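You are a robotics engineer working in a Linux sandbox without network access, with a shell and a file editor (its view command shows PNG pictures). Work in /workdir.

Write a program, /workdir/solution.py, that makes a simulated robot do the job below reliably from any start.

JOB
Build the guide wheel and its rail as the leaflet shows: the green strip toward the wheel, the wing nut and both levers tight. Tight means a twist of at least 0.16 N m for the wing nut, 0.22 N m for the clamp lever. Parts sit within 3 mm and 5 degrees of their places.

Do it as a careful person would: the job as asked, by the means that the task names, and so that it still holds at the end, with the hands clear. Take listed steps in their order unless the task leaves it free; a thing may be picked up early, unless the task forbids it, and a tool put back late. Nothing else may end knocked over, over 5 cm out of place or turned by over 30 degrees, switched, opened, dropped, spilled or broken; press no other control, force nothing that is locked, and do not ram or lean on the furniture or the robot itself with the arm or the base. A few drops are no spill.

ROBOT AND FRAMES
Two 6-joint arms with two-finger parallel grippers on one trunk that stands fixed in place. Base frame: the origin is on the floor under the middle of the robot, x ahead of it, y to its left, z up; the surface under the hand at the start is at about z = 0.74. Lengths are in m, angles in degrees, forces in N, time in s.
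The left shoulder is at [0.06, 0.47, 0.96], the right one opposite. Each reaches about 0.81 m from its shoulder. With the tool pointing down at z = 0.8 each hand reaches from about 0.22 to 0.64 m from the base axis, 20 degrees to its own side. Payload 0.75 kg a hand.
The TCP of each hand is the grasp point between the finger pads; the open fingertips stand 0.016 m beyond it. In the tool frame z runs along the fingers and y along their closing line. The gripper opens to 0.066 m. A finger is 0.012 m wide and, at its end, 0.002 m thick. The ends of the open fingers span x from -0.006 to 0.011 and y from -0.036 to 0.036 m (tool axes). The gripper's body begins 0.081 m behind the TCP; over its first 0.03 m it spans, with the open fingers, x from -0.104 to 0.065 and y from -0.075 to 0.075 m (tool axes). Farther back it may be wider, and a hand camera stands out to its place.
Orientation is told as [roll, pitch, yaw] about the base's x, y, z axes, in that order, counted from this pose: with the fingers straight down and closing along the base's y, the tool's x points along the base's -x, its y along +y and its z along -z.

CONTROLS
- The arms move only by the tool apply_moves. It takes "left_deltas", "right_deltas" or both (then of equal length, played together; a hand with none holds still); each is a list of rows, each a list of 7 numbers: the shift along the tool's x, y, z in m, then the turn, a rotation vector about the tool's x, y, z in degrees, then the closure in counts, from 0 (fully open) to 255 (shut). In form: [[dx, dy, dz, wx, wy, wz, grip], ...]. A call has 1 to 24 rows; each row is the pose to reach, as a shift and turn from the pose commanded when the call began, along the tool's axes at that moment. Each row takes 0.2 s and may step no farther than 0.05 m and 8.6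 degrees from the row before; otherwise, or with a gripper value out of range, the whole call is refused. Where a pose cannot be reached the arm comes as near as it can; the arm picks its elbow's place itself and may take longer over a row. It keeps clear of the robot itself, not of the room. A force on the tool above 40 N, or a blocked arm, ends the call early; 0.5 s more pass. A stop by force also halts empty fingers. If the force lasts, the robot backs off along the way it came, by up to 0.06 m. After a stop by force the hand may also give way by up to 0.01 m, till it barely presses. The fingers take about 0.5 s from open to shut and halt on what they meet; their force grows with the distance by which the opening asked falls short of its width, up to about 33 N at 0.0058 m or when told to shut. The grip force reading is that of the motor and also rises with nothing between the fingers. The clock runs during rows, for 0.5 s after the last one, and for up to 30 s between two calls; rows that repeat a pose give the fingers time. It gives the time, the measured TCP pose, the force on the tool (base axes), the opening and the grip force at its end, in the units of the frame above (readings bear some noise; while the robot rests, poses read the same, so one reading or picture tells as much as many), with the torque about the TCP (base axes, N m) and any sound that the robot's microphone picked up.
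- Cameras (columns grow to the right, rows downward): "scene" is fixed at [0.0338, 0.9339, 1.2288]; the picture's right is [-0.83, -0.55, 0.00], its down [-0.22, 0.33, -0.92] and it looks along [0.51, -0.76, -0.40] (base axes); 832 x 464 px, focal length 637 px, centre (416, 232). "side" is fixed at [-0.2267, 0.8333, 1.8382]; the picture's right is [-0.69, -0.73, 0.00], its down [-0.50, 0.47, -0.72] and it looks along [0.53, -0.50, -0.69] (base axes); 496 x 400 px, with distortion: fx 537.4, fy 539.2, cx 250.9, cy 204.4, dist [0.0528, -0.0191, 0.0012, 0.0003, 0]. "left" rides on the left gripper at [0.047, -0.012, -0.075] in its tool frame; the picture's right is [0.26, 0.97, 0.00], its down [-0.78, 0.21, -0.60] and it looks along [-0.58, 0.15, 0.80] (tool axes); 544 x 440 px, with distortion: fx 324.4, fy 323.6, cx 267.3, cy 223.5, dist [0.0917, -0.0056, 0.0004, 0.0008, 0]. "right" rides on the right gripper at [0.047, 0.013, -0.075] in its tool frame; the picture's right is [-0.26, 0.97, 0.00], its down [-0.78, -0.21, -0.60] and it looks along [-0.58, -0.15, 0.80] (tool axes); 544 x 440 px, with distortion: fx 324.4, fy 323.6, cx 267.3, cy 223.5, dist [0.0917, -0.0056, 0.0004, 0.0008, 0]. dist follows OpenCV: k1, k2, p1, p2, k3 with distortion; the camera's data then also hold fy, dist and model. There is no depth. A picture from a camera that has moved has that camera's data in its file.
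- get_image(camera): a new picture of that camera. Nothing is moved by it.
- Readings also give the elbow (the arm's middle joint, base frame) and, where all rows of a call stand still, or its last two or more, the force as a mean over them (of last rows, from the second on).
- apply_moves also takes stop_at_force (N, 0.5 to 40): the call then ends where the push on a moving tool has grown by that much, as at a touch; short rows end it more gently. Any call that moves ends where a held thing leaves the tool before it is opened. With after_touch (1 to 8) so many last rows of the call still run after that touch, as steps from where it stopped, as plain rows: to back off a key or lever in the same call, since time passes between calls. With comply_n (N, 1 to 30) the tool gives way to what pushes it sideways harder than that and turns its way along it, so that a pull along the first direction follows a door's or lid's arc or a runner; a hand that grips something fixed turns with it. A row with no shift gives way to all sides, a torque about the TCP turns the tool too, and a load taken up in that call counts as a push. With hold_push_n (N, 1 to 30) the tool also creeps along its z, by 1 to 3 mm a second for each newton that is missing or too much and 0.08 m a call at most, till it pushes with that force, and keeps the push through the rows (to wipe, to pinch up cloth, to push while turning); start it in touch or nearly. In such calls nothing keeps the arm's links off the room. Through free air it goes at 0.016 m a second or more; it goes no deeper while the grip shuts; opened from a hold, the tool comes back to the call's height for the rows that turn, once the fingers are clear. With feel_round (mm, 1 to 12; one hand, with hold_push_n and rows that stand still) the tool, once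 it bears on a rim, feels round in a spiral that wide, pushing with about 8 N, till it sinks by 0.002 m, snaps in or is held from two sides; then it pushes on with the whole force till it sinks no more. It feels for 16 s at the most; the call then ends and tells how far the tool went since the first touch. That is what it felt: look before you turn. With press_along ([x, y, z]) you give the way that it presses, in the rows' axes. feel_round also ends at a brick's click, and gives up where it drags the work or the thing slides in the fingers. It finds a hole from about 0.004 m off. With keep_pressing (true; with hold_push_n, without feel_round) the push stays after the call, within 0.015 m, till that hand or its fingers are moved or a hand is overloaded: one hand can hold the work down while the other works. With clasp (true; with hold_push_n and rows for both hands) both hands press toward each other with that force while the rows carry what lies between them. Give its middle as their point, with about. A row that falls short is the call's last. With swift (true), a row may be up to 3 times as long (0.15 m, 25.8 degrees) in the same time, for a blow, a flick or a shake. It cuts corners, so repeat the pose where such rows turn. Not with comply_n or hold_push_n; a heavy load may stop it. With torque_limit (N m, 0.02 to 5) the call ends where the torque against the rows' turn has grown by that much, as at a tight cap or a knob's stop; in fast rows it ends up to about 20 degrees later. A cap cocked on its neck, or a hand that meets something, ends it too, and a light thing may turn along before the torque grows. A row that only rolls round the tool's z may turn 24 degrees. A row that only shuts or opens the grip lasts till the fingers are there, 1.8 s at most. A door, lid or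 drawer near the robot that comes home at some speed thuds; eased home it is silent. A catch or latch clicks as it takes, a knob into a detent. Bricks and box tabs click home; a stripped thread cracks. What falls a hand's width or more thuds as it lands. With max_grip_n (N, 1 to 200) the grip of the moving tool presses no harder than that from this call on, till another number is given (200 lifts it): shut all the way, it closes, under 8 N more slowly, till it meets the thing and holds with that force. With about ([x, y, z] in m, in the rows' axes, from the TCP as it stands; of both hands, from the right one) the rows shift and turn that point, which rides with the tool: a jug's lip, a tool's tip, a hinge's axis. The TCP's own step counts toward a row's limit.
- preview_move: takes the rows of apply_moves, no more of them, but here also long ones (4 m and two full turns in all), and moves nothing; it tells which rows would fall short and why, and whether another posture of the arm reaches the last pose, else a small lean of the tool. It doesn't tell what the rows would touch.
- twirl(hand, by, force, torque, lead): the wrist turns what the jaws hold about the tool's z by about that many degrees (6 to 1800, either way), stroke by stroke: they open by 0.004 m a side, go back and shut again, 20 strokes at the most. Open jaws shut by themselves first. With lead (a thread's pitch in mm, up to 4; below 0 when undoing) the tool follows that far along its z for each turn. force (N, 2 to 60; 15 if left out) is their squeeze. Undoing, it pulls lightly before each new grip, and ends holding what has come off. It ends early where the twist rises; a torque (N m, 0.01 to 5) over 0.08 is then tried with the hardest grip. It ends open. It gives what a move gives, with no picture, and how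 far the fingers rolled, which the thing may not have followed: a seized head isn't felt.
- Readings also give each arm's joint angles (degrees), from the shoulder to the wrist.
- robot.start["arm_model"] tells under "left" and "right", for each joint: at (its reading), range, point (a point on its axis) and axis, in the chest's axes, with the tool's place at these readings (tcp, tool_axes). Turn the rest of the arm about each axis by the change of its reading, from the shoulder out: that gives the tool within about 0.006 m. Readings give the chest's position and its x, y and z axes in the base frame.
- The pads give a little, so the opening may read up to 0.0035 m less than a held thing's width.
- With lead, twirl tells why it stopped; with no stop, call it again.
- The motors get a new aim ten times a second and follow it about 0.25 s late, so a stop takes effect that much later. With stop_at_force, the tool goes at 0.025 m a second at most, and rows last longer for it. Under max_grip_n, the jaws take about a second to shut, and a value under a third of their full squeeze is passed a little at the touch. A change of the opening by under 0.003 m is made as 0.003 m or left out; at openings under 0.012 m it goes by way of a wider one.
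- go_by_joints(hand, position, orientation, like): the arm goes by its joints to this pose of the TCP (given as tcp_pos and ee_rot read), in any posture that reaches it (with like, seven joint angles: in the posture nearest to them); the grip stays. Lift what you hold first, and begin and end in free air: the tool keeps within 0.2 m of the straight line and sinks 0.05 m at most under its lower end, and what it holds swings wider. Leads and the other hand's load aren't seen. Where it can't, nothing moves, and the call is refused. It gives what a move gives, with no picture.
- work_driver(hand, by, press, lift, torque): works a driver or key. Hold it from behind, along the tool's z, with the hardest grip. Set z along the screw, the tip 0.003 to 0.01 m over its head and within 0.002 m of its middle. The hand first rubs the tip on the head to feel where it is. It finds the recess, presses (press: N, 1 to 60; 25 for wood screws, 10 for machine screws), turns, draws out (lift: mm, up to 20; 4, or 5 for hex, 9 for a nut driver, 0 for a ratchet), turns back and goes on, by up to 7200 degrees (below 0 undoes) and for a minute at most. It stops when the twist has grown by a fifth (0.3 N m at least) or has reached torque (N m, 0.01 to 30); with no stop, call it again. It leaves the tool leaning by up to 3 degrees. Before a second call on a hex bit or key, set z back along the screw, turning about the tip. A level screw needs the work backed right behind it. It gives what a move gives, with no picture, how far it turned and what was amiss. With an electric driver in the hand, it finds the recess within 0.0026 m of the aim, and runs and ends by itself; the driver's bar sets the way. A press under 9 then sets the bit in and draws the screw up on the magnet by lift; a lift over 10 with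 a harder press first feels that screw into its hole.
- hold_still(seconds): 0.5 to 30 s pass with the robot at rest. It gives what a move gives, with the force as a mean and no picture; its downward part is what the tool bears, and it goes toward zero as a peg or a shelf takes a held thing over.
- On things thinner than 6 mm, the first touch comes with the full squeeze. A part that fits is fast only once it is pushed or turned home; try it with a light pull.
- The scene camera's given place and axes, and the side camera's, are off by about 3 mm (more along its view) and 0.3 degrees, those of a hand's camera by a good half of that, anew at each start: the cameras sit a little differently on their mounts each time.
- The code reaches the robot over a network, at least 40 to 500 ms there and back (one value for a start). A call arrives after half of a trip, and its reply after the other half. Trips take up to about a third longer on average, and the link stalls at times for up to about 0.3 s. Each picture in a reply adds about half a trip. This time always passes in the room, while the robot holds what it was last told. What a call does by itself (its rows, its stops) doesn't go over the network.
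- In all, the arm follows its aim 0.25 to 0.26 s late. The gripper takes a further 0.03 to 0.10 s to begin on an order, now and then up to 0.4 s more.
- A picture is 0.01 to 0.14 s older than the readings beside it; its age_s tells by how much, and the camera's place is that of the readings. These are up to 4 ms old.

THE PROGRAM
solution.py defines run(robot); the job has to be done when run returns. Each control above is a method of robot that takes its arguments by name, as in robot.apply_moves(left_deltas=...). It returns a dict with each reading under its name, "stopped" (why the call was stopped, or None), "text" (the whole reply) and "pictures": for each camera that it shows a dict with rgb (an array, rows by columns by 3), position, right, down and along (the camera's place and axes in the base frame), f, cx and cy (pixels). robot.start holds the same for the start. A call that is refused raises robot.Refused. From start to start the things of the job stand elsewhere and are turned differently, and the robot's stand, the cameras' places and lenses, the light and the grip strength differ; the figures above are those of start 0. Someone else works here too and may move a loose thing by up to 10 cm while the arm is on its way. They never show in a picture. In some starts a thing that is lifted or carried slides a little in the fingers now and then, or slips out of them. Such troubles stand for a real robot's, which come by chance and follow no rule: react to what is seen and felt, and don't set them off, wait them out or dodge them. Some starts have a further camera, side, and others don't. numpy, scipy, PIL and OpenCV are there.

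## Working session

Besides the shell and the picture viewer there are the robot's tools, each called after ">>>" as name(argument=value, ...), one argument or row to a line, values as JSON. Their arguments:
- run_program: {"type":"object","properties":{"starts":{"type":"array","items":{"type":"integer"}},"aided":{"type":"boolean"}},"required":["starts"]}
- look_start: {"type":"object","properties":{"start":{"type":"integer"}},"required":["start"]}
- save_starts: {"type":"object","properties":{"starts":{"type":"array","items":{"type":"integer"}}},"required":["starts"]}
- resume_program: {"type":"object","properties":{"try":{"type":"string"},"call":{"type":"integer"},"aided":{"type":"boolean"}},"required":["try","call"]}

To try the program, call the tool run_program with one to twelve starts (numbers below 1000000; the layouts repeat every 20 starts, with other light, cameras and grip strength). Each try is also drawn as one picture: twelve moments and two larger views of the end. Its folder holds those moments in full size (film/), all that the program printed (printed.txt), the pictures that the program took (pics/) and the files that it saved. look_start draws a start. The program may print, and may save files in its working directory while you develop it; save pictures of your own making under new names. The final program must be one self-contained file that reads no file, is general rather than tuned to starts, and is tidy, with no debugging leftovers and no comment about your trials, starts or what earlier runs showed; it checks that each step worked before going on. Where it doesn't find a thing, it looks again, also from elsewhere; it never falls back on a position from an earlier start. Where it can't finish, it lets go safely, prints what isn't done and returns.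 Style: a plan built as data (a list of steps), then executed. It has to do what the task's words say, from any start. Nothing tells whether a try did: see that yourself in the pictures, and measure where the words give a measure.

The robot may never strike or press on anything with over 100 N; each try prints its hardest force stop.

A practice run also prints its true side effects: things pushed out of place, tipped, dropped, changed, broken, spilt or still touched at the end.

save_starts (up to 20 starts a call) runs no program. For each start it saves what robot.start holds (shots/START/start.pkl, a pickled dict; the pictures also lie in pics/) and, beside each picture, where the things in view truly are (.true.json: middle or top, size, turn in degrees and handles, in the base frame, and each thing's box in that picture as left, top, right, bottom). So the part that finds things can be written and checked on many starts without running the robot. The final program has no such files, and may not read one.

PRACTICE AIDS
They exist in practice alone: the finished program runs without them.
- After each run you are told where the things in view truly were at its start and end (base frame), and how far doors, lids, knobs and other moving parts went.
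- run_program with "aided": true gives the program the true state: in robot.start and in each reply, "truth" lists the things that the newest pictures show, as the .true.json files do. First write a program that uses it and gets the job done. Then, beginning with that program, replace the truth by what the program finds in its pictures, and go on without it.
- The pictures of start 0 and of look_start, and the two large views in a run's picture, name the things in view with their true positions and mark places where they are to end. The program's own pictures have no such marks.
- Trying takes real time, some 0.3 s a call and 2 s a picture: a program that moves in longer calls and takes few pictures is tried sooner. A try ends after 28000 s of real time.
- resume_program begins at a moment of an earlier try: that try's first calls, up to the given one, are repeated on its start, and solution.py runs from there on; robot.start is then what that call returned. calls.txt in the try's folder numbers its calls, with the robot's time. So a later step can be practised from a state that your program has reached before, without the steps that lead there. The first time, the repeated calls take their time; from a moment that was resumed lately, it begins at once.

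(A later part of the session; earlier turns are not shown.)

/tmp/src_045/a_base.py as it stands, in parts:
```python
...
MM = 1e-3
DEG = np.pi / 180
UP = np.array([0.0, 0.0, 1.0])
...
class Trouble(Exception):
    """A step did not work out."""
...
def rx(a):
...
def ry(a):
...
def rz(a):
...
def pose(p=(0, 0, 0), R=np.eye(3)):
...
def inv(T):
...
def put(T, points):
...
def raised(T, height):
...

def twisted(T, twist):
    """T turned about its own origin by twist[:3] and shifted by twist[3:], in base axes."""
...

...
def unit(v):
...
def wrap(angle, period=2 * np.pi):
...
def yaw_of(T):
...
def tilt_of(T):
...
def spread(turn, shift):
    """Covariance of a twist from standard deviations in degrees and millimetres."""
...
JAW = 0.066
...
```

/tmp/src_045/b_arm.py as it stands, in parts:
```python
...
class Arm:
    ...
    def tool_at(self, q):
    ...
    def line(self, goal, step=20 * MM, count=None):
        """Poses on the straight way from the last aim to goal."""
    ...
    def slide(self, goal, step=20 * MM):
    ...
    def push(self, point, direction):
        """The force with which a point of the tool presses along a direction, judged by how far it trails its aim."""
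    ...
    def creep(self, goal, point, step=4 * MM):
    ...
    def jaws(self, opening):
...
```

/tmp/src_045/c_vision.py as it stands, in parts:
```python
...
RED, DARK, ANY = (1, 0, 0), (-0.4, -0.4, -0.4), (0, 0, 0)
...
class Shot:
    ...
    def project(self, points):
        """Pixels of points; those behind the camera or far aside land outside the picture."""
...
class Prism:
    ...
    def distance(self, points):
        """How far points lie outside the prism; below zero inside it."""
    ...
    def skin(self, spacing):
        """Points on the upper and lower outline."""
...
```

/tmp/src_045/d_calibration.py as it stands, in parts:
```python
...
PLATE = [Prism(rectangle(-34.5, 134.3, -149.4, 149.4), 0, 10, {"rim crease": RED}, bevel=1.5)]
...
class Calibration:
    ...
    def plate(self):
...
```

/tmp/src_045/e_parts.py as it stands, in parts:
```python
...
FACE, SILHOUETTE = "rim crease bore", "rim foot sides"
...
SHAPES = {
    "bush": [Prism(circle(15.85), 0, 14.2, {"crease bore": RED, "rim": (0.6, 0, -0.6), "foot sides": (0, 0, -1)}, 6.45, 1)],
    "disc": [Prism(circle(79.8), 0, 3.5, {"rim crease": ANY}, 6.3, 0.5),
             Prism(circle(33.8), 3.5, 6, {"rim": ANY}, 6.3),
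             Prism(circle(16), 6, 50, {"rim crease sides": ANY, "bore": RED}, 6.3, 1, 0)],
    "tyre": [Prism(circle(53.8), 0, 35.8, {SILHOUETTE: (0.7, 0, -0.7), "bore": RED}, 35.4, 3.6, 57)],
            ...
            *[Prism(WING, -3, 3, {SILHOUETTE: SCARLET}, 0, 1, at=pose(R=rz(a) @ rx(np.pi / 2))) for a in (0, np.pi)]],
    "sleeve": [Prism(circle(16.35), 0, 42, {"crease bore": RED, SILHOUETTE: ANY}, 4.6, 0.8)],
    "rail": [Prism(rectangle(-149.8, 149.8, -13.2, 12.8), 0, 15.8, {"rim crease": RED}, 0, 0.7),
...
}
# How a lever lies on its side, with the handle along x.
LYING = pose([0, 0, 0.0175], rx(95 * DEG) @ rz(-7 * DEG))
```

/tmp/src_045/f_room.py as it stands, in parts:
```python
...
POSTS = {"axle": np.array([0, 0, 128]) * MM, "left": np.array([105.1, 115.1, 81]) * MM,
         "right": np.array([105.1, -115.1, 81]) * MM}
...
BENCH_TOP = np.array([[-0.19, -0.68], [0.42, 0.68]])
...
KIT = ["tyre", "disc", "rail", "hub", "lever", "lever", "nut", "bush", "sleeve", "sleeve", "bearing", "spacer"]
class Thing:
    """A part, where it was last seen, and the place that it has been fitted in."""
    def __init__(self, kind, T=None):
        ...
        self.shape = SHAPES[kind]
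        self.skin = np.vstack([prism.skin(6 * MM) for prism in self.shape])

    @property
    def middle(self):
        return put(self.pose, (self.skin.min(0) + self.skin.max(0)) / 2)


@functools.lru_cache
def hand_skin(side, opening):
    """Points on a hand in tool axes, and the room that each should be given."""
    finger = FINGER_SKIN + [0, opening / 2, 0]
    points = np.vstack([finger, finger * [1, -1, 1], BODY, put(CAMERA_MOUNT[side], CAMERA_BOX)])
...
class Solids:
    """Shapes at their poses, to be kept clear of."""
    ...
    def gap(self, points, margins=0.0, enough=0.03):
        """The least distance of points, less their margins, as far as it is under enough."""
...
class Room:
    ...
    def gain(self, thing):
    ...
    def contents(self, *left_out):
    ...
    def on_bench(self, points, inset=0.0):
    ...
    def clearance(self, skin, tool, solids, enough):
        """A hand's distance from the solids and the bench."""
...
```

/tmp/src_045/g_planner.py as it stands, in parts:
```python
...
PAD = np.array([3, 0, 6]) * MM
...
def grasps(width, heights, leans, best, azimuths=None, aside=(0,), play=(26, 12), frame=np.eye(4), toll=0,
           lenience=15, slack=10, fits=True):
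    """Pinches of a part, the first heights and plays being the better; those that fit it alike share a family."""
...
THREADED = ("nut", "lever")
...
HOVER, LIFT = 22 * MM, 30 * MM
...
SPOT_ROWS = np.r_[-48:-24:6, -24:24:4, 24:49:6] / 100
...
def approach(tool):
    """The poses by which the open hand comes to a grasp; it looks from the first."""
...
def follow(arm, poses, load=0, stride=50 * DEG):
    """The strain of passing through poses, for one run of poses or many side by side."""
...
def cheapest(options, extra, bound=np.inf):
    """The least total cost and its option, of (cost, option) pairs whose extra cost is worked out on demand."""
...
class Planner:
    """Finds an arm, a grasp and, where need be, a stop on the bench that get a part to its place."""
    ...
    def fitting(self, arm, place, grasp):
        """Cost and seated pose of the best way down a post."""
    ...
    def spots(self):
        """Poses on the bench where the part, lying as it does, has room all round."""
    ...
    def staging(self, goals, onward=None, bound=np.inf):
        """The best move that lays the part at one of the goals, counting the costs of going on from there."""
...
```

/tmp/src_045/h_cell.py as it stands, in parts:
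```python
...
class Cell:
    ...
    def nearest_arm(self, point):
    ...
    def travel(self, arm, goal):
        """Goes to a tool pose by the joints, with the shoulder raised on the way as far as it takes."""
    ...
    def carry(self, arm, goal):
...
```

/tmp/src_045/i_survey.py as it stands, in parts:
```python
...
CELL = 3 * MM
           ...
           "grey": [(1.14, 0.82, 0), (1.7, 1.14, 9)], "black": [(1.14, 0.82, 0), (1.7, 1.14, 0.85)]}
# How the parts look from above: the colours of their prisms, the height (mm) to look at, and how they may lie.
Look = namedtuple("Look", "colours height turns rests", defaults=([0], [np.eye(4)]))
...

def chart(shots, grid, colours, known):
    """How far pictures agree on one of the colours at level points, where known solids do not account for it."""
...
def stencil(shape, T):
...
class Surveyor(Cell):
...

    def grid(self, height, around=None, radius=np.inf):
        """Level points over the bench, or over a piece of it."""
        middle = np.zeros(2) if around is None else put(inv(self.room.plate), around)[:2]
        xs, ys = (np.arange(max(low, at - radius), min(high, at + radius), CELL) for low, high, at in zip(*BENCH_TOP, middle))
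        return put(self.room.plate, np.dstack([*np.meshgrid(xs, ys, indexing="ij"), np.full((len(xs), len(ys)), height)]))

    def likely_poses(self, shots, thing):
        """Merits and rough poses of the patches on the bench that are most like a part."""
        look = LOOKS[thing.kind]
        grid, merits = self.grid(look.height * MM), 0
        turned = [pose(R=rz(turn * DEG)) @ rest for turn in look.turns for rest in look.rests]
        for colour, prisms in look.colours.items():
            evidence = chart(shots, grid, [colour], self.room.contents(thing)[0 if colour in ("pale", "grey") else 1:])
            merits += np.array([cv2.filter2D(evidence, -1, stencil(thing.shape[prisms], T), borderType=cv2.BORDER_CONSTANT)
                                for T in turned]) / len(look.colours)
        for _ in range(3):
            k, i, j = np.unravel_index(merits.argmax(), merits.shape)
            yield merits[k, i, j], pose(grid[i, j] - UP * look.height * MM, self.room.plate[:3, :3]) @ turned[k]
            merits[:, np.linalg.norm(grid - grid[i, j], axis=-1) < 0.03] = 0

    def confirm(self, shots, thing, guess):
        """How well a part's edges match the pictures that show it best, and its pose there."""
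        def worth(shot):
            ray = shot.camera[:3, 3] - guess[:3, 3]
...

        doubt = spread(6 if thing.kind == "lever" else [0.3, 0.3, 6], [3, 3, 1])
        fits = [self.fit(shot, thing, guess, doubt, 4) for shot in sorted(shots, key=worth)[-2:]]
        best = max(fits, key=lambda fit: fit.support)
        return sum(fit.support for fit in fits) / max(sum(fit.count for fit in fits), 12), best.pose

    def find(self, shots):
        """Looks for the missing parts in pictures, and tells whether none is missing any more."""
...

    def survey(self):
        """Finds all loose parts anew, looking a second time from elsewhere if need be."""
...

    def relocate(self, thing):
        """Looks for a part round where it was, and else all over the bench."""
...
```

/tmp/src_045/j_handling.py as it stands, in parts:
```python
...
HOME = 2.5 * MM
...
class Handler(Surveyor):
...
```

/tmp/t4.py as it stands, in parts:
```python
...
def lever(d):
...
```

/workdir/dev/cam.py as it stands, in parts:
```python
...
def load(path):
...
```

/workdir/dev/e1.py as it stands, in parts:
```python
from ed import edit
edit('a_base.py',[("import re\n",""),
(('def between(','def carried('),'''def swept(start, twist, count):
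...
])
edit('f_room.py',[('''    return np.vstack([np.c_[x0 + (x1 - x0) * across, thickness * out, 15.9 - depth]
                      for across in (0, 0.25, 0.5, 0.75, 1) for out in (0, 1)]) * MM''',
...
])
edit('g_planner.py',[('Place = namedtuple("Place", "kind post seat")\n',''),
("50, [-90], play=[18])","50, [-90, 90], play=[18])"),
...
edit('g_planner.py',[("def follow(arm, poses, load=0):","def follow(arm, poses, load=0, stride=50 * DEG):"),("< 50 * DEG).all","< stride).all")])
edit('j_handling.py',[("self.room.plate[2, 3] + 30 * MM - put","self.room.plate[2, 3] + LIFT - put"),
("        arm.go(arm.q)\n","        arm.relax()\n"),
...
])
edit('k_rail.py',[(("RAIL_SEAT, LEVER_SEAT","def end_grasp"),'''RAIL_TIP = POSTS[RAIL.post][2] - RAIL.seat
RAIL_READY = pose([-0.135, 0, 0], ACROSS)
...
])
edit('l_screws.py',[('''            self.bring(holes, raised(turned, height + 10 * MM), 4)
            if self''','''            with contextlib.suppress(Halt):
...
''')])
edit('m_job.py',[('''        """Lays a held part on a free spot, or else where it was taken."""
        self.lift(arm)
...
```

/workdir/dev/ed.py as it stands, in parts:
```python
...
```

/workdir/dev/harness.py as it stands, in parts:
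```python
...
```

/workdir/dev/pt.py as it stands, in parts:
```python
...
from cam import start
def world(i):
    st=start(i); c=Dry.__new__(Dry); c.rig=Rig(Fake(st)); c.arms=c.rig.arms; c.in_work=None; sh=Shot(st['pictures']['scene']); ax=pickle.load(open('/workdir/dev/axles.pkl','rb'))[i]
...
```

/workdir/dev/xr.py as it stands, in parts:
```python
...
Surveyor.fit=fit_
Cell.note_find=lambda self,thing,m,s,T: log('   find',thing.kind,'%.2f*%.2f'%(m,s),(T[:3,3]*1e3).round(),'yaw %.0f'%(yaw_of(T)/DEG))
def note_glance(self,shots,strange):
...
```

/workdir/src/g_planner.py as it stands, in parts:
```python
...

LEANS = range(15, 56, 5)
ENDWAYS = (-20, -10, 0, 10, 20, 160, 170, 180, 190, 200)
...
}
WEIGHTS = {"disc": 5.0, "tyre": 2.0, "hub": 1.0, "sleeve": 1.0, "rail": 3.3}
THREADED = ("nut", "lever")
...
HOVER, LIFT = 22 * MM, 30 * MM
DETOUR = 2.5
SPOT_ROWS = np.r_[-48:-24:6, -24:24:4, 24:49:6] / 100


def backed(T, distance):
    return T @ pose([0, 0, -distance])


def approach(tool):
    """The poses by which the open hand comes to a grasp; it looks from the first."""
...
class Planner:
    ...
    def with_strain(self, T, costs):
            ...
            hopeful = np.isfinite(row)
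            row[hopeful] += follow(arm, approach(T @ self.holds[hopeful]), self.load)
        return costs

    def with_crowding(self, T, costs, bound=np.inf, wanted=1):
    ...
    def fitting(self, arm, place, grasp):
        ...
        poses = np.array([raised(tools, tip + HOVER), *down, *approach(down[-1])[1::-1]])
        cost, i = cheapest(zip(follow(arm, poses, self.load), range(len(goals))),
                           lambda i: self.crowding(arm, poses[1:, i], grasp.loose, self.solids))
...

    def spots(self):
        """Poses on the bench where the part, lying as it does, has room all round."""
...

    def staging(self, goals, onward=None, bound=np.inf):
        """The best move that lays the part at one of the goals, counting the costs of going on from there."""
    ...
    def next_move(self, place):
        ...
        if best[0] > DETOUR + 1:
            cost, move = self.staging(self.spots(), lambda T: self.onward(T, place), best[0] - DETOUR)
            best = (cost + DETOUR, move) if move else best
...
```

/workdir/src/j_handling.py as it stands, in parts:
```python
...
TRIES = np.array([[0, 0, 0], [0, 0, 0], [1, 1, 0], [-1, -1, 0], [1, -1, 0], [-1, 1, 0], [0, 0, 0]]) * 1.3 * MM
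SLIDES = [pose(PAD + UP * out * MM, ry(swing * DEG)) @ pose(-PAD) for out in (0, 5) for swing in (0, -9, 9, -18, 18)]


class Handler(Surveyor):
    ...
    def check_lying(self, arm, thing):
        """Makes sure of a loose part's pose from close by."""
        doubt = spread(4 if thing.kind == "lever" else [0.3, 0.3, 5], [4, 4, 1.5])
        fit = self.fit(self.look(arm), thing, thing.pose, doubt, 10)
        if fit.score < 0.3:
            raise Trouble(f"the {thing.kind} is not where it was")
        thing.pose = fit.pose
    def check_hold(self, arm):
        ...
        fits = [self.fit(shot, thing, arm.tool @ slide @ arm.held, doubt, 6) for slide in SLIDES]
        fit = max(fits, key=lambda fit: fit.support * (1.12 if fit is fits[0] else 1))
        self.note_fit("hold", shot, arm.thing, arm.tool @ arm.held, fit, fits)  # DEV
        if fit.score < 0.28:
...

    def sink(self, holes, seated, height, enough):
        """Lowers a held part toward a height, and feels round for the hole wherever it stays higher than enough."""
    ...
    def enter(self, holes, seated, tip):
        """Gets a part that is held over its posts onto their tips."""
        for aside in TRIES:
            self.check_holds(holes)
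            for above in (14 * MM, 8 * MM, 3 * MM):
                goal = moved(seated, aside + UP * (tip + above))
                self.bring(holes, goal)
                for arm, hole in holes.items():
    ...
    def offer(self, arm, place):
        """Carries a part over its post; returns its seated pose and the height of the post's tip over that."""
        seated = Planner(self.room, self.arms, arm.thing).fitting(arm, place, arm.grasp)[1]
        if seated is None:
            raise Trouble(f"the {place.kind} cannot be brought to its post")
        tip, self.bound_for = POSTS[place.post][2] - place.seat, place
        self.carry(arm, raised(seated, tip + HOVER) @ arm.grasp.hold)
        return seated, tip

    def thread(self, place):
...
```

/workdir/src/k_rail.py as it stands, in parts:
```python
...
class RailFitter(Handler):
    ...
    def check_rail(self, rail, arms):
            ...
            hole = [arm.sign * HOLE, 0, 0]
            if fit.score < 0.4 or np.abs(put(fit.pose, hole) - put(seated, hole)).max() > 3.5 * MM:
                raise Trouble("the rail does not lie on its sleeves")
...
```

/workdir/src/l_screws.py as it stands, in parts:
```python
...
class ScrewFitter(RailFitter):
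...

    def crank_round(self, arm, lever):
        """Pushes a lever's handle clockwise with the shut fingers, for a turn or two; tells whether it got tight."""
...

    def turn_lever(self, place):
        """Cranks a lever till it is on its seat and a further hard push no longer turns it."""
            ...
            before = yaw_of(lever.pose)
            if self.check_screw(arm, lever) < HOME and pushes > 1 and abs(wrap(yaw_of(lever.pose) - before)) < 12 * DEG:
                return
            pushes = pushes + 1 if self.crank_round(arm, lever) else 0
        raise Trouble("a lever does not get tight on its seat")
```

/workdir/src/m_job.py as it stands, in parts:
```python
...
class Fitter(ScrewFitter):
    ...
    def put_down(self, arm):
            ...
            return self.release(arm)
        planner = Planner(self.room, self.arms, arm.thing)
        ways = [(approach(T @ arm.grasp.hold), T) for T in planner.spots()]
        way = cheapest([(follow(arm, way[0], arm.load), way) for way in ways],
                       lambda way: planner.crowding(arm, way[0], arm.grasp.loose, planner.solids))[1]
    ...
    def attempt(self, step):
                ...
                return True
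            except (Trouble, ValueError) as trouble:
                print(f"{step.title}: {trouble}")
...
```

View /workdir/out/a.png

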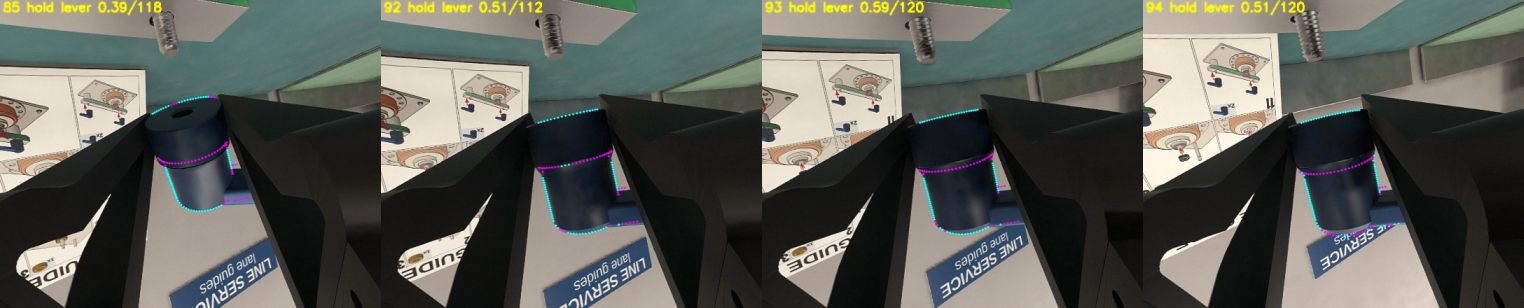

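```bash
cd /workdir/dev; cat > /tmp/e2.py <<'EOF'
from ed import edit
edit('e_parts.py',[(("# How a lever lies",None),
'''REVERSIBLE = ("bush", "bearing", "spacer", "sleeve")
UPRIGHT, ON_SIDE, UPSIDE_DOWN = np.eye(3), rx(90 * DEG), rx(180 * DEG)
# The ways in which the parts can lie, the usual one first.
RESTS = {kind: [UPRIGHT, ON_SIDE] if kind in REVERSIBLE else [UPRIGHT] for kind in SHAPES}
RESTS["nut"] += [UPSIDE_DOWN, *(ON_SIDE @ rz(roll * DEG) for roll in (0, 22, -22))]
RESTS["lever"] = [rx(95 * DEG) @ rz(-7 * DEG), rx(-95 * DEG) @ rz(7 * DEG), UPRIGHT, UPSIDE_DOWN]
''')])
edit('f_room.py',[
("""for prism in self.shape])

    @property
    def middle(self):
        return put(self.pose, (self.skin.min(0) + self.skin.max(0)) / 2)
""",'''for prism in self.shape])
        self.centre = (self.skin.min(0) + self.skin.max(0)) / 2

    @property
    def middle(self):
        return put(self.pose, self.centre)

    def resting(self, R):
        """The pose in which the part, turned by R, lies on the plane z = 0 with its middle over the origin."""
        return pose([*-R[:2] @ self.centre, -(self.skin @ R[2]).min()], R)
'''),
])
edit('g_planner.py',[
(("LEANS = range","WEIGHTS ="),
'''def by_the_tips(pinches):
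    """Pinches that reach as far as can be, with no more than the fingertips on the part."""
    return [grasp._replace(hold=backed(grasp.hold, 6 * MM), cost=grasp.cost + 4, family=False) for grasp in pinches]


def round_grasps(width, heights, best, **more):
    return grasps(width, heights, range(15, 56, 5), best, **more) + by_the_tips(grasps(width, heights[:1], [56], 56, **more))


ENDWAYS = (-20, -10, 0, 10, 20, 160, 170, 180, 190, 200)
GRASPS = {
    "bush": round_grasps(31.7, [14, 16], 30),
    "disc": round_grasps(32, [38, 45], 25),
    "tyre": round_grasps(18.4, [30, 33], 35, aside=(-44.6, 44.6), play=[18], toll=-2, slack=6),
    "hub": round_grasps(51.8, [38], 25, play=[14]),
    "bearing": round_grasps(31.4, [20], 25),
    "spacer": round_grasps(23.8, [13.5], 25),
    "nut": round_grasps(24, [13.5], 20, azimuths=ENDWAYS)
    + grasps(47.2, [25], range(0, 51, 10), 10, (90, 270), play=[18], toll=1, fits=False)
    + grasps(46.5, [17], range(30, 151, 10), 60, (68, 90, 112, 248, 270, 292), play=[18], toll=3, lenience=60, fits=False)
    + [grasp for x in (-18, 18) for grasp in grasps(6, [23], range(0, 51, 10), 10, (0, 180), play=[14],
                                                    frame=pose([x * MM, 0, 0]), toll=2, fits=False)],
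    "sleeve": round_grasps(32.7, [28, 38], 25),
    "rail": grasps(35, [14], range(0, 51, 10), 10, (0, 180), frame=pose([0, 4.3 * MM, 0]), fits=False),
    "lever": grasps(31.6, [10], range(45, 61, 5), 50, (-90, 90), play=[18])
    + [grasp for side, rise in itertools.product((1, -1), (0, 4, 7)) for grasp in grasps(
        31, [12, 16], range(35, 146, 5), 85, [-90 * side], lenience=30, frame=pose([0, side * rise * MM, 0]),
        toll=rise / 4, fits=False)]
    + [grasp for side in (1, -1) for grasp in grasps(
        9, [5, 9], range(0, 56, 5), 10, (0, 180), frame=pose([0.032, 0, 0.0385], rx(-side * np.pi / 2)), toll=1.5, fits=False)],
}
'''),
('''def backed(T, distance):
    return T @ pose([0, 0, -distance])


''',''),
("""            row[hopeful] += follow(arm, approach(T @ self.holds[hopeful]), self.load)
""","""            row[hopeful] += follow(arm, approach(T @ self.holds[hopeful]), self.load)
            row += (max(self.load * np.linalg.norm((T[:3, 3] - arm.shoulder)[:2]) - EASY_LIFT, 0) / 0.15) ** 2
"""),
("DETOUR = 2.5\n","DETOUR = 2.5\nEASY_LIFT = 2.6\n"),
("""        cost, i = cheapest(zip(follow(arm, poses, self.load), range(len(goals))),""",
"""        cost, i = cheapest(zip(follow(arm, poses, self.load) * (2 if place.kind in THREADED else 1), range(len(goals))),"""),
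(("    def spots(self):","    def staging"),
'''    def spots(self, *rests):
        """Poses on the bench where the part has room all round, lying as it does or in one of the given ways."""
        thing, R = self.thing, self.thing.pose[:3, :3]
        for rest in [R, *(rest for rest in rests if rest[2] @ R[2] < 0.9)]:
            resting = raised(thing.resting(rest), self.room.plate[2, 3])
            turns = range(0, 360, 30 if thing.kind in THREADED or tilt_of(resting) > 0.5 else 60)
            for x, y, turn in itertools.product((-0.135, -0.11, -0.04, 0.05), SPOT_ROWS, turns):
                T = pose([*put(self.room.plate, [x, y, 0])[:2], 0], rz(turn * DEG)) @ resting
                points = put(T, thing.skin[::3])
                if (self.room.on_bench(points, -0.026 if thing.kind == "disc" else 0.02)
                        and self.solids.gap(np.vstack([points, points + UP * LIFT]), enough=0.02) >= 0.02):
                    yield T

'''),
("self.staging(self.spots(), lambda","self.staging(self.spots(RESTS[place.kind][0]), lambda"),
])
edit('a_base.py',[('''def twisted(T, twist):''','''def backed(T, distance):
    return T @ pose([0, 0, -distance])


def twisted(T, twist):''')])
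edit('i_survey.py',[
(("# How the parts look from above","def chart"),
'''# How the parts look from above as they usually lie: the colours of their prisms, the height (mm) to look at, their turns.
Look = namedtuple("Look", "colours height turns", defaults=[[0]])
WHOLE = slice(None)
LOOKS = {"tyre": Look({"orange": WHOLE}, 32), "disc": Look({"pale": WHOLE}, 4),
         "rail": Look({"pale": slice(1), "green": slice(1, 2)}, 16, range(0, 360, 3)), "hub": Look({"pale": WHOLE}, 26),
         "lever": Look({"blue": WHOLE}, 18, range(0, 360, 10)), "nut": Look({"red": WHOLE}, 16, range(0, 180, 15)),
         "bush": Look({"bronze": WHOLE}, 14), "sleeve": Look({"pale": WHOLE}, 42), "bearing": Look({"grey": WHOLE}, 16),
         "spacer": Look({"black": WHOLE}, 11)}
PLAIN, LIKELY = 0.4, 0.24


def tumbled(thing, rest):
    """How a part looks that lies in an unusual way."""
    colours = {"grey" if colour == "pale" else colour: prisms for colour, prisms in LOOKS[thing.kind].colours.items()}
    turns = range(0, 180 if thing.kind in REVERSIBLE else 360, 10)
    return Look(colours, put(thing.resting(rest), thing.centre)[2] / MM, turns)


def unsure(T, turn, shift):
    """Covariance of a loose part's pose; one that stands upright does not tilt."""
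    return spread(turn if tilt_of(T) > 0.5 else [0.3, 0.3, turn], shift)


'''),
(("    def grid(self","    def confirm"),
'''    def grid(self, height, around=None, radius=np.inf):
        """Points at a height over the bench and the plate, everywhere or round a point."""
        middle = np.zeros(2) if around is None else put(inv(self.room.plate), around)[:2]
        xs, ys = (np.arange(max(low, at - radius), min(high, at + radius), CELL) for low, high, at in zip(*BENCH_TOP, middle))
        points = np.dstack([*np.meshgrid(xs, ys, indexing="ij"), np.zeros((len(xs), len(ys)))])
        on_plate = PLATE[0].distance(points.reshape(-1, 3)).reshape(len(xs), -1, 1) <= 0
        return put(self.room.plate, points + UP * (height + PLATE[0].high * on_plate))

    def likely_poses(self, shots, thing, rest, look):
        """Merits and rough poses of the patches on the bench that are most like a part that lies in a certain way."""
        grid, merits = self.grid(look.height * MM), 0
        turned = [thing.resting(rz(turn * DEG) @ rest) for turn in look.turns]
        for colour, prisms in look.colours.items():
            evidence = chart(shots, grid, [colour], self.room.contents(thing)[0 if colour in ("pale", "grey") else 1:])
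            merits += np.array([cv2.filter2D(evidence, -1, stencil(thing.shape[prisms], T), borderType=cv2.BORDER_CONSTANT)
                                for T in turned]) / len(look.colours)
        for _ in range(3):
            k, i, j = np.unravel_index(merits.argmax(), merits.shape)
            if merits[k, i, j] > LIKELY:
                yield merits[k, i, j], pose(grid[i, j] - UP * look.height * MM, self.room.plate[:3, :3]) @ turned[k]
            merits[:, np.linalg.norm(grid - grid[i, j], axis=-1) < 0.03] = 0

'''),
("""        doubt = spread(6 if thing.kind == "lever" else [0.3, 0.3, 6], [3, 3, 1])
        fits = [self.fit(shot, thing, guess, doubt, 4) for shot in sorted(shots, key=worth)[-2:]]
""","""        fits = [self.fit(shot, thing, guess, unsure(guess, 6, [3, 3, 1]), 4) for shot in sorted(shots, key=worth)[-2:]]
"""),
(("    def find(self","    def survey"),
'''    def seek(self, shots, thing):
        """The pose of a part in pictures, if it is there; other ways of lying are tried unless the usual one is plain."""
        best = LIKELY, None
        for rest in RESTS[thing.kind]:
            usual = rest is RESTS[thing.kind][0]
            for merit, guess in self.likely_poses(shots, thing, rest, LOOKS[thing.kind] if usual else tumbled(thing, rest)):
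                if merit > best[0]:
                    score, T = self.confirm(shots, thing, guess)
                    self.note_find(thing, merit, score, T)  # DEV
                    best = max(best, (merit * score, T), key=lambda pair: pair[0])
            if usual and best[0] > PLAIN:
                break
        return best[1]

    def find(self, shots):
        """Looks for the missing parts in pictures, and tells whether none is missing any more."""
        for thing in [thing for thing in self.room.missing if shots]:
            if (T := self.seek(shots, thing)) is not None:
                if thing.kind in REVERSIBLE and T[:3, 2] @ (self.nearest_arm(T[:3, 3]).shoulder - T[:3, 3]) < 0:
                    T = T @ pose(2 * thing.centre, UPSIDE_DOWN)
                thing.pose = T
                self.room.gain(thing)
        return not self.room.missing

'''),
])
edit('j_handling.py',[
("""        doubt = spread(4 if thing.kind == "lever" else [0.3, 0.3, 5], [4, 4, 1.5])
        fit = self.fit(self.look(arm), thing, thing.pose, doubt, 10)
""","""        fit = self.fit(self.look(arm), thing, thing.pose, unsure(thing.pose, 4.5, [4, 4, 1.5]), 10)
"""),
("""SLIDES = [pose(PAD + UP * out * MM, ry(swing * DEG)) @ pose(-PAD) for out in (0, 5) for swing in (0, -9, 9, -18, 18)]
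""","""SLIDES = [pose(PAD + UP * out * MM, ry(swing * DEG)) @ pose(-PAD) for out in (0, 5) for swing in (0, -9, 9, -18, 18)]
SWINGS = [pose(PAD, ry(way * swing * DEG)) @ pose(-PAD) for swing in range(27, 120, 9) for way in (1, -1)]
"""),
("""        fit = max(fits, key=lambda fit: fit.support * (1.12 if fit is fits[0] else 1))
""","""        if max(fit.score for fit in fits) < 0.33:
            fits += [self.fit(shot, thing, arm.tool @ swing @ arm.held, doubt, 6) for swing in SWINGS]
        fit = max(fits, key=lambda fit: fit.support * (1.12 if fit is fits[0] else 1))
"""),
("if fit.score < 0.3:\n            raise Trouble(f\"the {thing.kind} is not seen on its post\")","if fit.score < 0.26:\n            raise Trouble(f\"the {thing.kind} is not seen on its post\")"),
("""        for aside in TRIES:
            self.check_holds(holes)
""","""        for aside in TRIES:
            self.check_holds(holes)
            for arm in holes:
                self.check_room(arm, raised(seated, tip - 5 * MM) @ inv(arm.held))
"""),
("""    def sink(self, holes""",'''    def check_room(self, arm, tool):
        """Makes sure that the hand, with the part as it now sits in it, meets nothing at a pose."""
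        if self.room.clearance(hand_skin(arm.side, arm.opening), tool, Solids(self.room.contents(arm.thing)), 0) < -4 * MM:
            raise Trouble(f"the hand has no room with the {arm.thing.kind} as it is held")

    def sink(self, holes'''),
("""        seated = Planner(self.room, self.arms, arm.thing).fitting(arm, place, arm.grasp)[1]
        if seated is None:
            raise Trouble(f"the {place.kind} cannot be brought to its post")
        tip, self.bound_for = POSTS[place.post][2] - place.seat, place
        self.carry(arm, raised(seated, tip + HOVER) @ arm.grasp.hold)
        return seated, tip
""","""        planner, tip = Planner(self.room, self.arms, arm.thing), POSTS[place.post][2] - place.seat
        for grasp in (arm.grasp._replace(hold=inv(arm.held)), arm.grasp):
            if (seated := planner.fitting(arm, place, grasp)[1]) is not None:
                self.bound_for = place
                self.carry(arm, raised(seated, tip + HOVER) @ grasp.hold)
                return seated, tip
        raise Trouble(f"the {place.kind} cannot be brought to its post")
"""),
])
edit('k_rail.py',[("put(seated, hole)).max() > 3.5 * MM","put(seated, hole)).max() > 5 * MM")])
edit('m_job.py',[
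("""        planner = Planner(self.room, self.arms, arm.thing)
        ways = [(approach(T @ arm.grasp.hold), T) for T in planner.spots()]
""","""        planner, arm.grasp = Planner(self.room, self.arms, arm.thing), arm.grasp._replace(hold=inv(arm.held))
        ways = [(approach(T @ arm.grasp.hold), T) for T in planner.spots(*RESTS[arm.thing.kind])]
"""),
("except (Trouble, ValueError) as","except (Trouble, ValueError, cv2.error) as"),
])
edit('l_screws.py',[
(("    def crank_round","    def turn_lever"),
'''    def crank_round(self, arm, lever, left):
        """Pushes a lever's handle clockwise with the shut fingers, for a turn or two; tells whether it got tight."""
        angle = yaw_of(lever.pose) + 2.5 * CRANK_STEP
        cranks = [self.best_crank(arm, lever, angle - i * CRANK_STEP) for i in range(18)]

        def after(gone):
            index, part = divmod(gone / CRANK_STEP + 1e-6, 1)
            crank = Crank(*np.array([cranks[int(index + i) % 18] for i in (0, 1)]).T @ [1 - part, part])
            return crank, raised(self.crank_pose(arm, lever, crank, angle - gone), -PITCH * gone / (2 * np.pi))

        gone, twist = 0, 0
        crank, goal = after(gone)
        self.travel(arm, raised(goal, 30 * MM))
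        arm.jaws(0)
        for above in (20 * MM, 8 * MM, 0):
            arm.creep(raised(goal, above), fingertip(crank))
        while gone < 2.1 * 2 * np.pi and twist < LEVER_TIGHT:
            gone += CRANK_STEP / (4 if twist > LEVER_RUBS else 2 if left - PITCH * gone / (2 * np.pi) < PITCH else 1)
            crank, goal = after(gone)
            try:
                (self.rig.send if twist > LEVER_RUBS else self.rig.play)({arm: arm.line(goal, 8 * MM)})
            except Halt:
                twist = LEVER_TIGHT
            outward = (put(arm.tool, fingertip(crank)) - lever.pose[:3, 3]) * [1, 1, 0]
            if twist < LEVER_TIGHT:
                twist = arm.push(fingertip(crank), np.cross(unit(outward), UP)) * np.linalg.norm(outward)
            if twist > LEVER_RUBS:
                arm.trim = arm.trim - 0.5 * unit(outward) * max(np.linalg.norm(outward) - crank.radius - 2 * MM, 0)
            self.note(arm, lever, crank, angle - gone, outward, twist)  # DEV
        trailing = wrap(np.arctan2(outward[1], outward[0]) - (angle - gone))
        arm.slide(after(gone - trailing - CRANK_STEP / 2)[1], 8 * MM)
        arm.slide(raised(arm.tool_at(arm.aim), 30 * MM), 10 * MM)
        arm.jaws(JAW)
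        return twist >= LEVER_TIGHT

'''),
("""            if self.check_screw(arm, lever) < HOME and pushes > 1 and abs(wrap(yaw_of(lever.pose) - before)) < 12 * DEG:
                return
            pushes = pushes + 1 if self.crank_round(arm, lever) else 0
""","""            left = self.check_screw(arm, lever)
            if left < HOME and pushes > 1 and abs(wrap(yaw_of(lever.pose) - before)) < 12 * DEG:
                return
            pushes = pushes + 1 if self.crank_round(arm, lever, left) else 0
"""),
])
EOF
PYTHONPATH=. python3 /tmp/e2.py; sed -i 's/^def world(i):/LYING=pose([0,0,0.0175],RESTS["lever"][0])\ndef world(i):/' pt.py
sed -i "s/'yaw %.0f'%(yaw_of(T)\/DEG))$/'yaw %.0f tilt %.0f'%(yaw_of(T)\/DEG,tilt_of(T)\/DEG))/" xr.py
cat > fs.py <<'EOF'
"find again in saved shots: fs.py RUN step n0 n1"
from xr import *
run,st,a,b=sys.argv[1:5]; c=load(f'{run}/{st}'); S=[d for d in shots_of(run) if int(a)<=d['n']<=int(b) and ('survey' in d['who'] or 'relocate' in d['who'])]
d=S[0]; c.room.things=[]; 
for k,T,p in d['things']: t=Thing(k,T); t.place=p or None; c.room.things.append(t)
have=[t.kind for t in c.room.things]; kit=list(KIT)
for k in have: kit.remove(k)
c.room.missing=[Thing(k) for k in kit]; t0=time.time(); shots=[unshot(d) for d in S]; print(len(S),kit,c.find(shots),'%.0fs'%(time.time()-t0)); print(*LOG,sep='\n')
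ims=[]
for t in c.room.things[len(have):]:
    sh=max(shots,key=lambda s:s.colours(s.project(put(t.pose,t.skin))[None])[1].mean()**3*unit(s.camera[:3,3]-t.middle)[2]); im=draw(sh,[(t.shape,t.pose)],1); u,v=np.clip(sh.project(t.middle).astype(int),60,[480,380]); ims.append(cv2.resize(im[v-60:v+60,u-60:u+60],None,fx=3,fy=3))
if ims: cv2.imwrite('/workdir/out/a.png',np.hstack(ims)[...,::-1])
EOF
python3 fs.py 045_start33 s11 890 904; python3 fs.py 045_start33 s11 905 990; cp ../out/a.png ../out/b.png;  python3 fs.py 045_start26 s14 983 1000; python3 fs.py 045_start26 s14 1001 1090
```

```text
3 ['sleeve'] True 1s
   find sleeve 0.52*0.17 [ 501. -312.  739.] yaw 0 tilt 0
   find sleeve 0.74*0.50 [ 506. -286.  755.] yaw 0 tilt 89
   find sleeve 0.52*0.04 [ 327. -514.  755.] yaw 164 tilt 91
21 ['rail', 'lever', 'lever', 'sleeve', 'sleeve'] False 14s
   find rail 0.75*0.73 [ 423. -224.  739.] yaw 171 tilt 0
   find rail 0.66*0.54 [ 457. -230.  739.] yaw 171 tilt 0
   find rail 0.64*0.51 [ 385. -218.  739.] yaw 171 tilt 0
   find lever 0.77*0.66 [ 372. -509.  756.] yaw 85 tilt 96
   find lever 0.72*0.60 [ 645. -234.  756.] yaw -76 tilt 94
   find lever 0.60*0.24 [ 412. -510.  757.] yaw -90 tilt 92
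   find lever 0.72*0.60 [ 645. -234.  756.] yaw -76 tilt 94
   find lever 0.53*0.25 [ 606. -239.  757.] yaw 94 tilt 95
   find sleeve 0.86*0.67 [ 305. -479.  739.] yaw 0 tilt 0
   find sleeve 0.47*0.16 [ 502. -302.  739.] yaw 0 tilt 0
   find sleeve 0.72*0.26 [ 511. -285.  755.] yaw 4 tilt 88
   find sleeve 0.34*0.05 [ 814. -670.  755.] yaw 63 tilt 92
   find sleeve 0.29*0.10 [ 733. -694.  755.] yaw 118 tilt 89
4 ['lever'] True 5s
   find lever 0.49*0.12 [336.  48. 757.] yaw -117 tilt 95
   find lever 0.48*0.10 [300.  69. 757.] yaw 62 tilt 96
   find lever 0.41*0.11 [301.  35. 757.] yaw 146 tilt 95
   find lever 0.47*0.05 [338.  47. 757.] yaw 59 tilt 95
   find lever 0.47*0.09 [306.  62. 757.] yaw -112 tilt 96
   find lever 0.37*0.06 [323.  28. 757.] yaw 0 tilt 90
   find lever 0.69*0.27 [320.  58. 739.] yaw 132 tilt 0
   find lever 0.44*0.10 [319.  58. 739.] yaw -30 tilt 0
   find lever 0.43*0.07 [296.  77. 739.] yaw 140 tilt 0
   find lever 0.69*0.54 [317.  59. 782.] yaw 134 tilt 178
   find lever 0.44*0.32 [317.  59. 782.] yaw -38 tilt 179
   find lever 0.44*0.09 [297.  78. 782.] yaw 132 tilt 177
22 ['lever', 'lever'] True 9s
   find lever 0.84*0.70 [ 290. -448.  757.] yaw 79 tilt 95
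   find lever 0.62*0.29 [ 330. -454.  757.] yaw -100 tilt 95
   find lever 0.44*0.17 [302.  36. 757.] yaw 147 tilt 95
   find lever 0.41*0.10 [307.  85. 757.] yaw 23 tilt 98
   find lever 0.34*0.04 [332.  42. 757.] yaw -132 tilt 97
   find lever 0.42*0.06 [328.  41. 757.] yaw 39 tilt 93
   find lever 0.41*0.14 [296.  73. 757.] yaw -128 tilt 96
   find lever 0.35*0.07 [334.  83. 757.] yaw 120 tilt 96
   find lever 0.57*0.21 [316.  64. 739.] yaw 128 tilt 0
   find lever 0.35*0.18 [318.  62. 739.] yaw -99 tilt 0
   find lever 0.32*0.05 [297.  83. 739.] yaw 125 tilt 0
   find lever 0.56*0.64 [317.  59. 782.] yaw 133 tilt 179
```

```bash
cd /workdir/dev; python3 - <<'EOF'
from ed import edit
edit('e_parts.py',[('''{"crease bore": RED, SILHOUETTE: ANY}, 4.6, 0.8)''','''{"bore": RED, "rim crease foot sides": ANY}, 4.6, 0.8)''')])
EOF
python3 fs.py 045_start33 s11 890 904; python3 fs.py 045_start33 s11 905 990 | grep sleeve; cp ../out/a.png ../out/b.png;  python3 fs.py 045_start26 s14 983 1000 >/dev/null; python3 -c "
import cv2,numpy as np
a=cv2.imread('/workdir/out/a.png');b=cv2.imread('/workdir/out/b.png');cv2.imwrite('/workdir/out/a.png',np.hstack([b[:,-720:],a]))"
```

```text
3 ['sleeve'] True 1s
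   find sleeve 0.52*0.19 [ 501. -312.  739.] yaw 0 tilt 0
   find sleeve 0.74*0.51 [ 506. -286.  755.] yaw 0 tilt 89
   find sleeve 0.52*0.03 [ 327. -514.  755.] yaw 163 tilt 89
21 ['rail', 'lever', 'lever', 'sleeve', 'sleeve'] False 13s
   find sleeve 0.86*0.67 [ 305. -479.  739.] yaw 0 tilt 0
   find sleeve 0.47*0.15 [ 502. -302.  739.] yaw 0 tilt 0
   find sleeve 0.72*0.30 [ 512. -286.  755.] yaw 3 tilt 86
   find sleeve 0.34*0.07 [ 814. -669.  755.] yaw 64 tilt 92
   find sleeve 0.29*0.12 [ 737. -691.  756.] yaw 121 tilt 88
```

View /workdir/out/a.png

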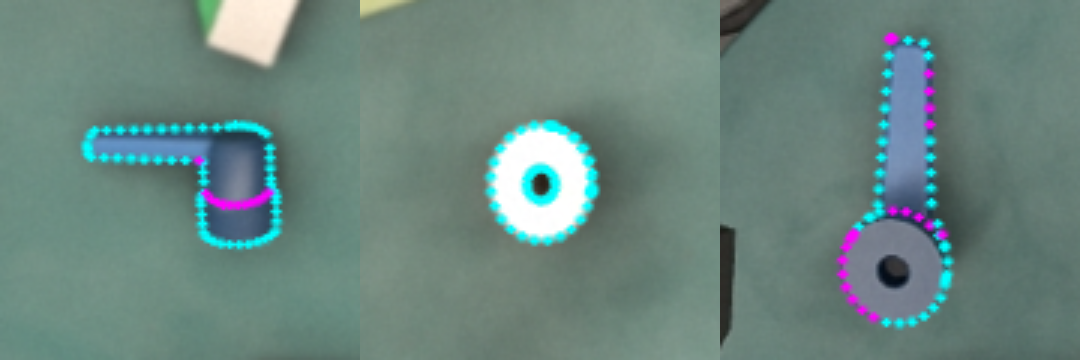

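```bash
cd /workdir/dev; python3 - <<'EOF'
from xr import *
c=load('045_start33/s11'); S=[d for d in shots_of('045_start33') if 890<=d['n']<=990 and ('survey' in d['who'] or 'relocate' in d['who'])]
t=Thing('sleeve'); T=pose([.506,-.307,.739])@t.resting(ON_SIDE); c.room.things=[x for x in c.room.things if x.kind!='sleeve']; ims=[]
for d in S:
    sh=unshot(d); p=sh.project(put(T,t.centre))
    if not sh.colours(p[None,None])[1][0,0]: continue
    f=c.fit(sh,t,T,unsure(T,6,[3,3,1]),4); im=draw(sh,[(t.shape,f.pose)],1); u,v=np.clip(p.astype(int),40,[500,400]); im=cv2.resize(np.vstack([im[v-40:v+40,u-40:u+40],sh.rgb[v-40:v+40,u-40:u+40]]),None,fx=2.5,fy=2.5); cv2.putText(im,'%.2f/%d'%(f.score,f.count),(4,16),0,.6,(255,255,0),2); ims.append(im); print(d['n'],(put(f.pose,t.centre)*1e3).round(),f.score)
cv2.imwrite('/workdir/out/a.png',np.hstack(ims)[...,::-1])
EOF
```

```text
896 [ 506. -307.  755.] 0.703787962645992
899 [ 506. -305.  754.] 0.2913871968020486
902 [ 505. -307.  755.] 0.5369342604655573
906 [ 507. -306.  755.] 0.4896628778953107
924 [ 507. -305.  755.] 0.5434427090997439
958 [ 508. -303.  753.] 0.4694789025309139
967 [ 506. -306.  755.] 0.6654374586639249
970 [ 506. -306.  756.] 0.2760051539415243
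983 [ 506. -306.  755.] 0.4081942018124585
987 [ 505. -306.  754.] 0.16576593536252746
```

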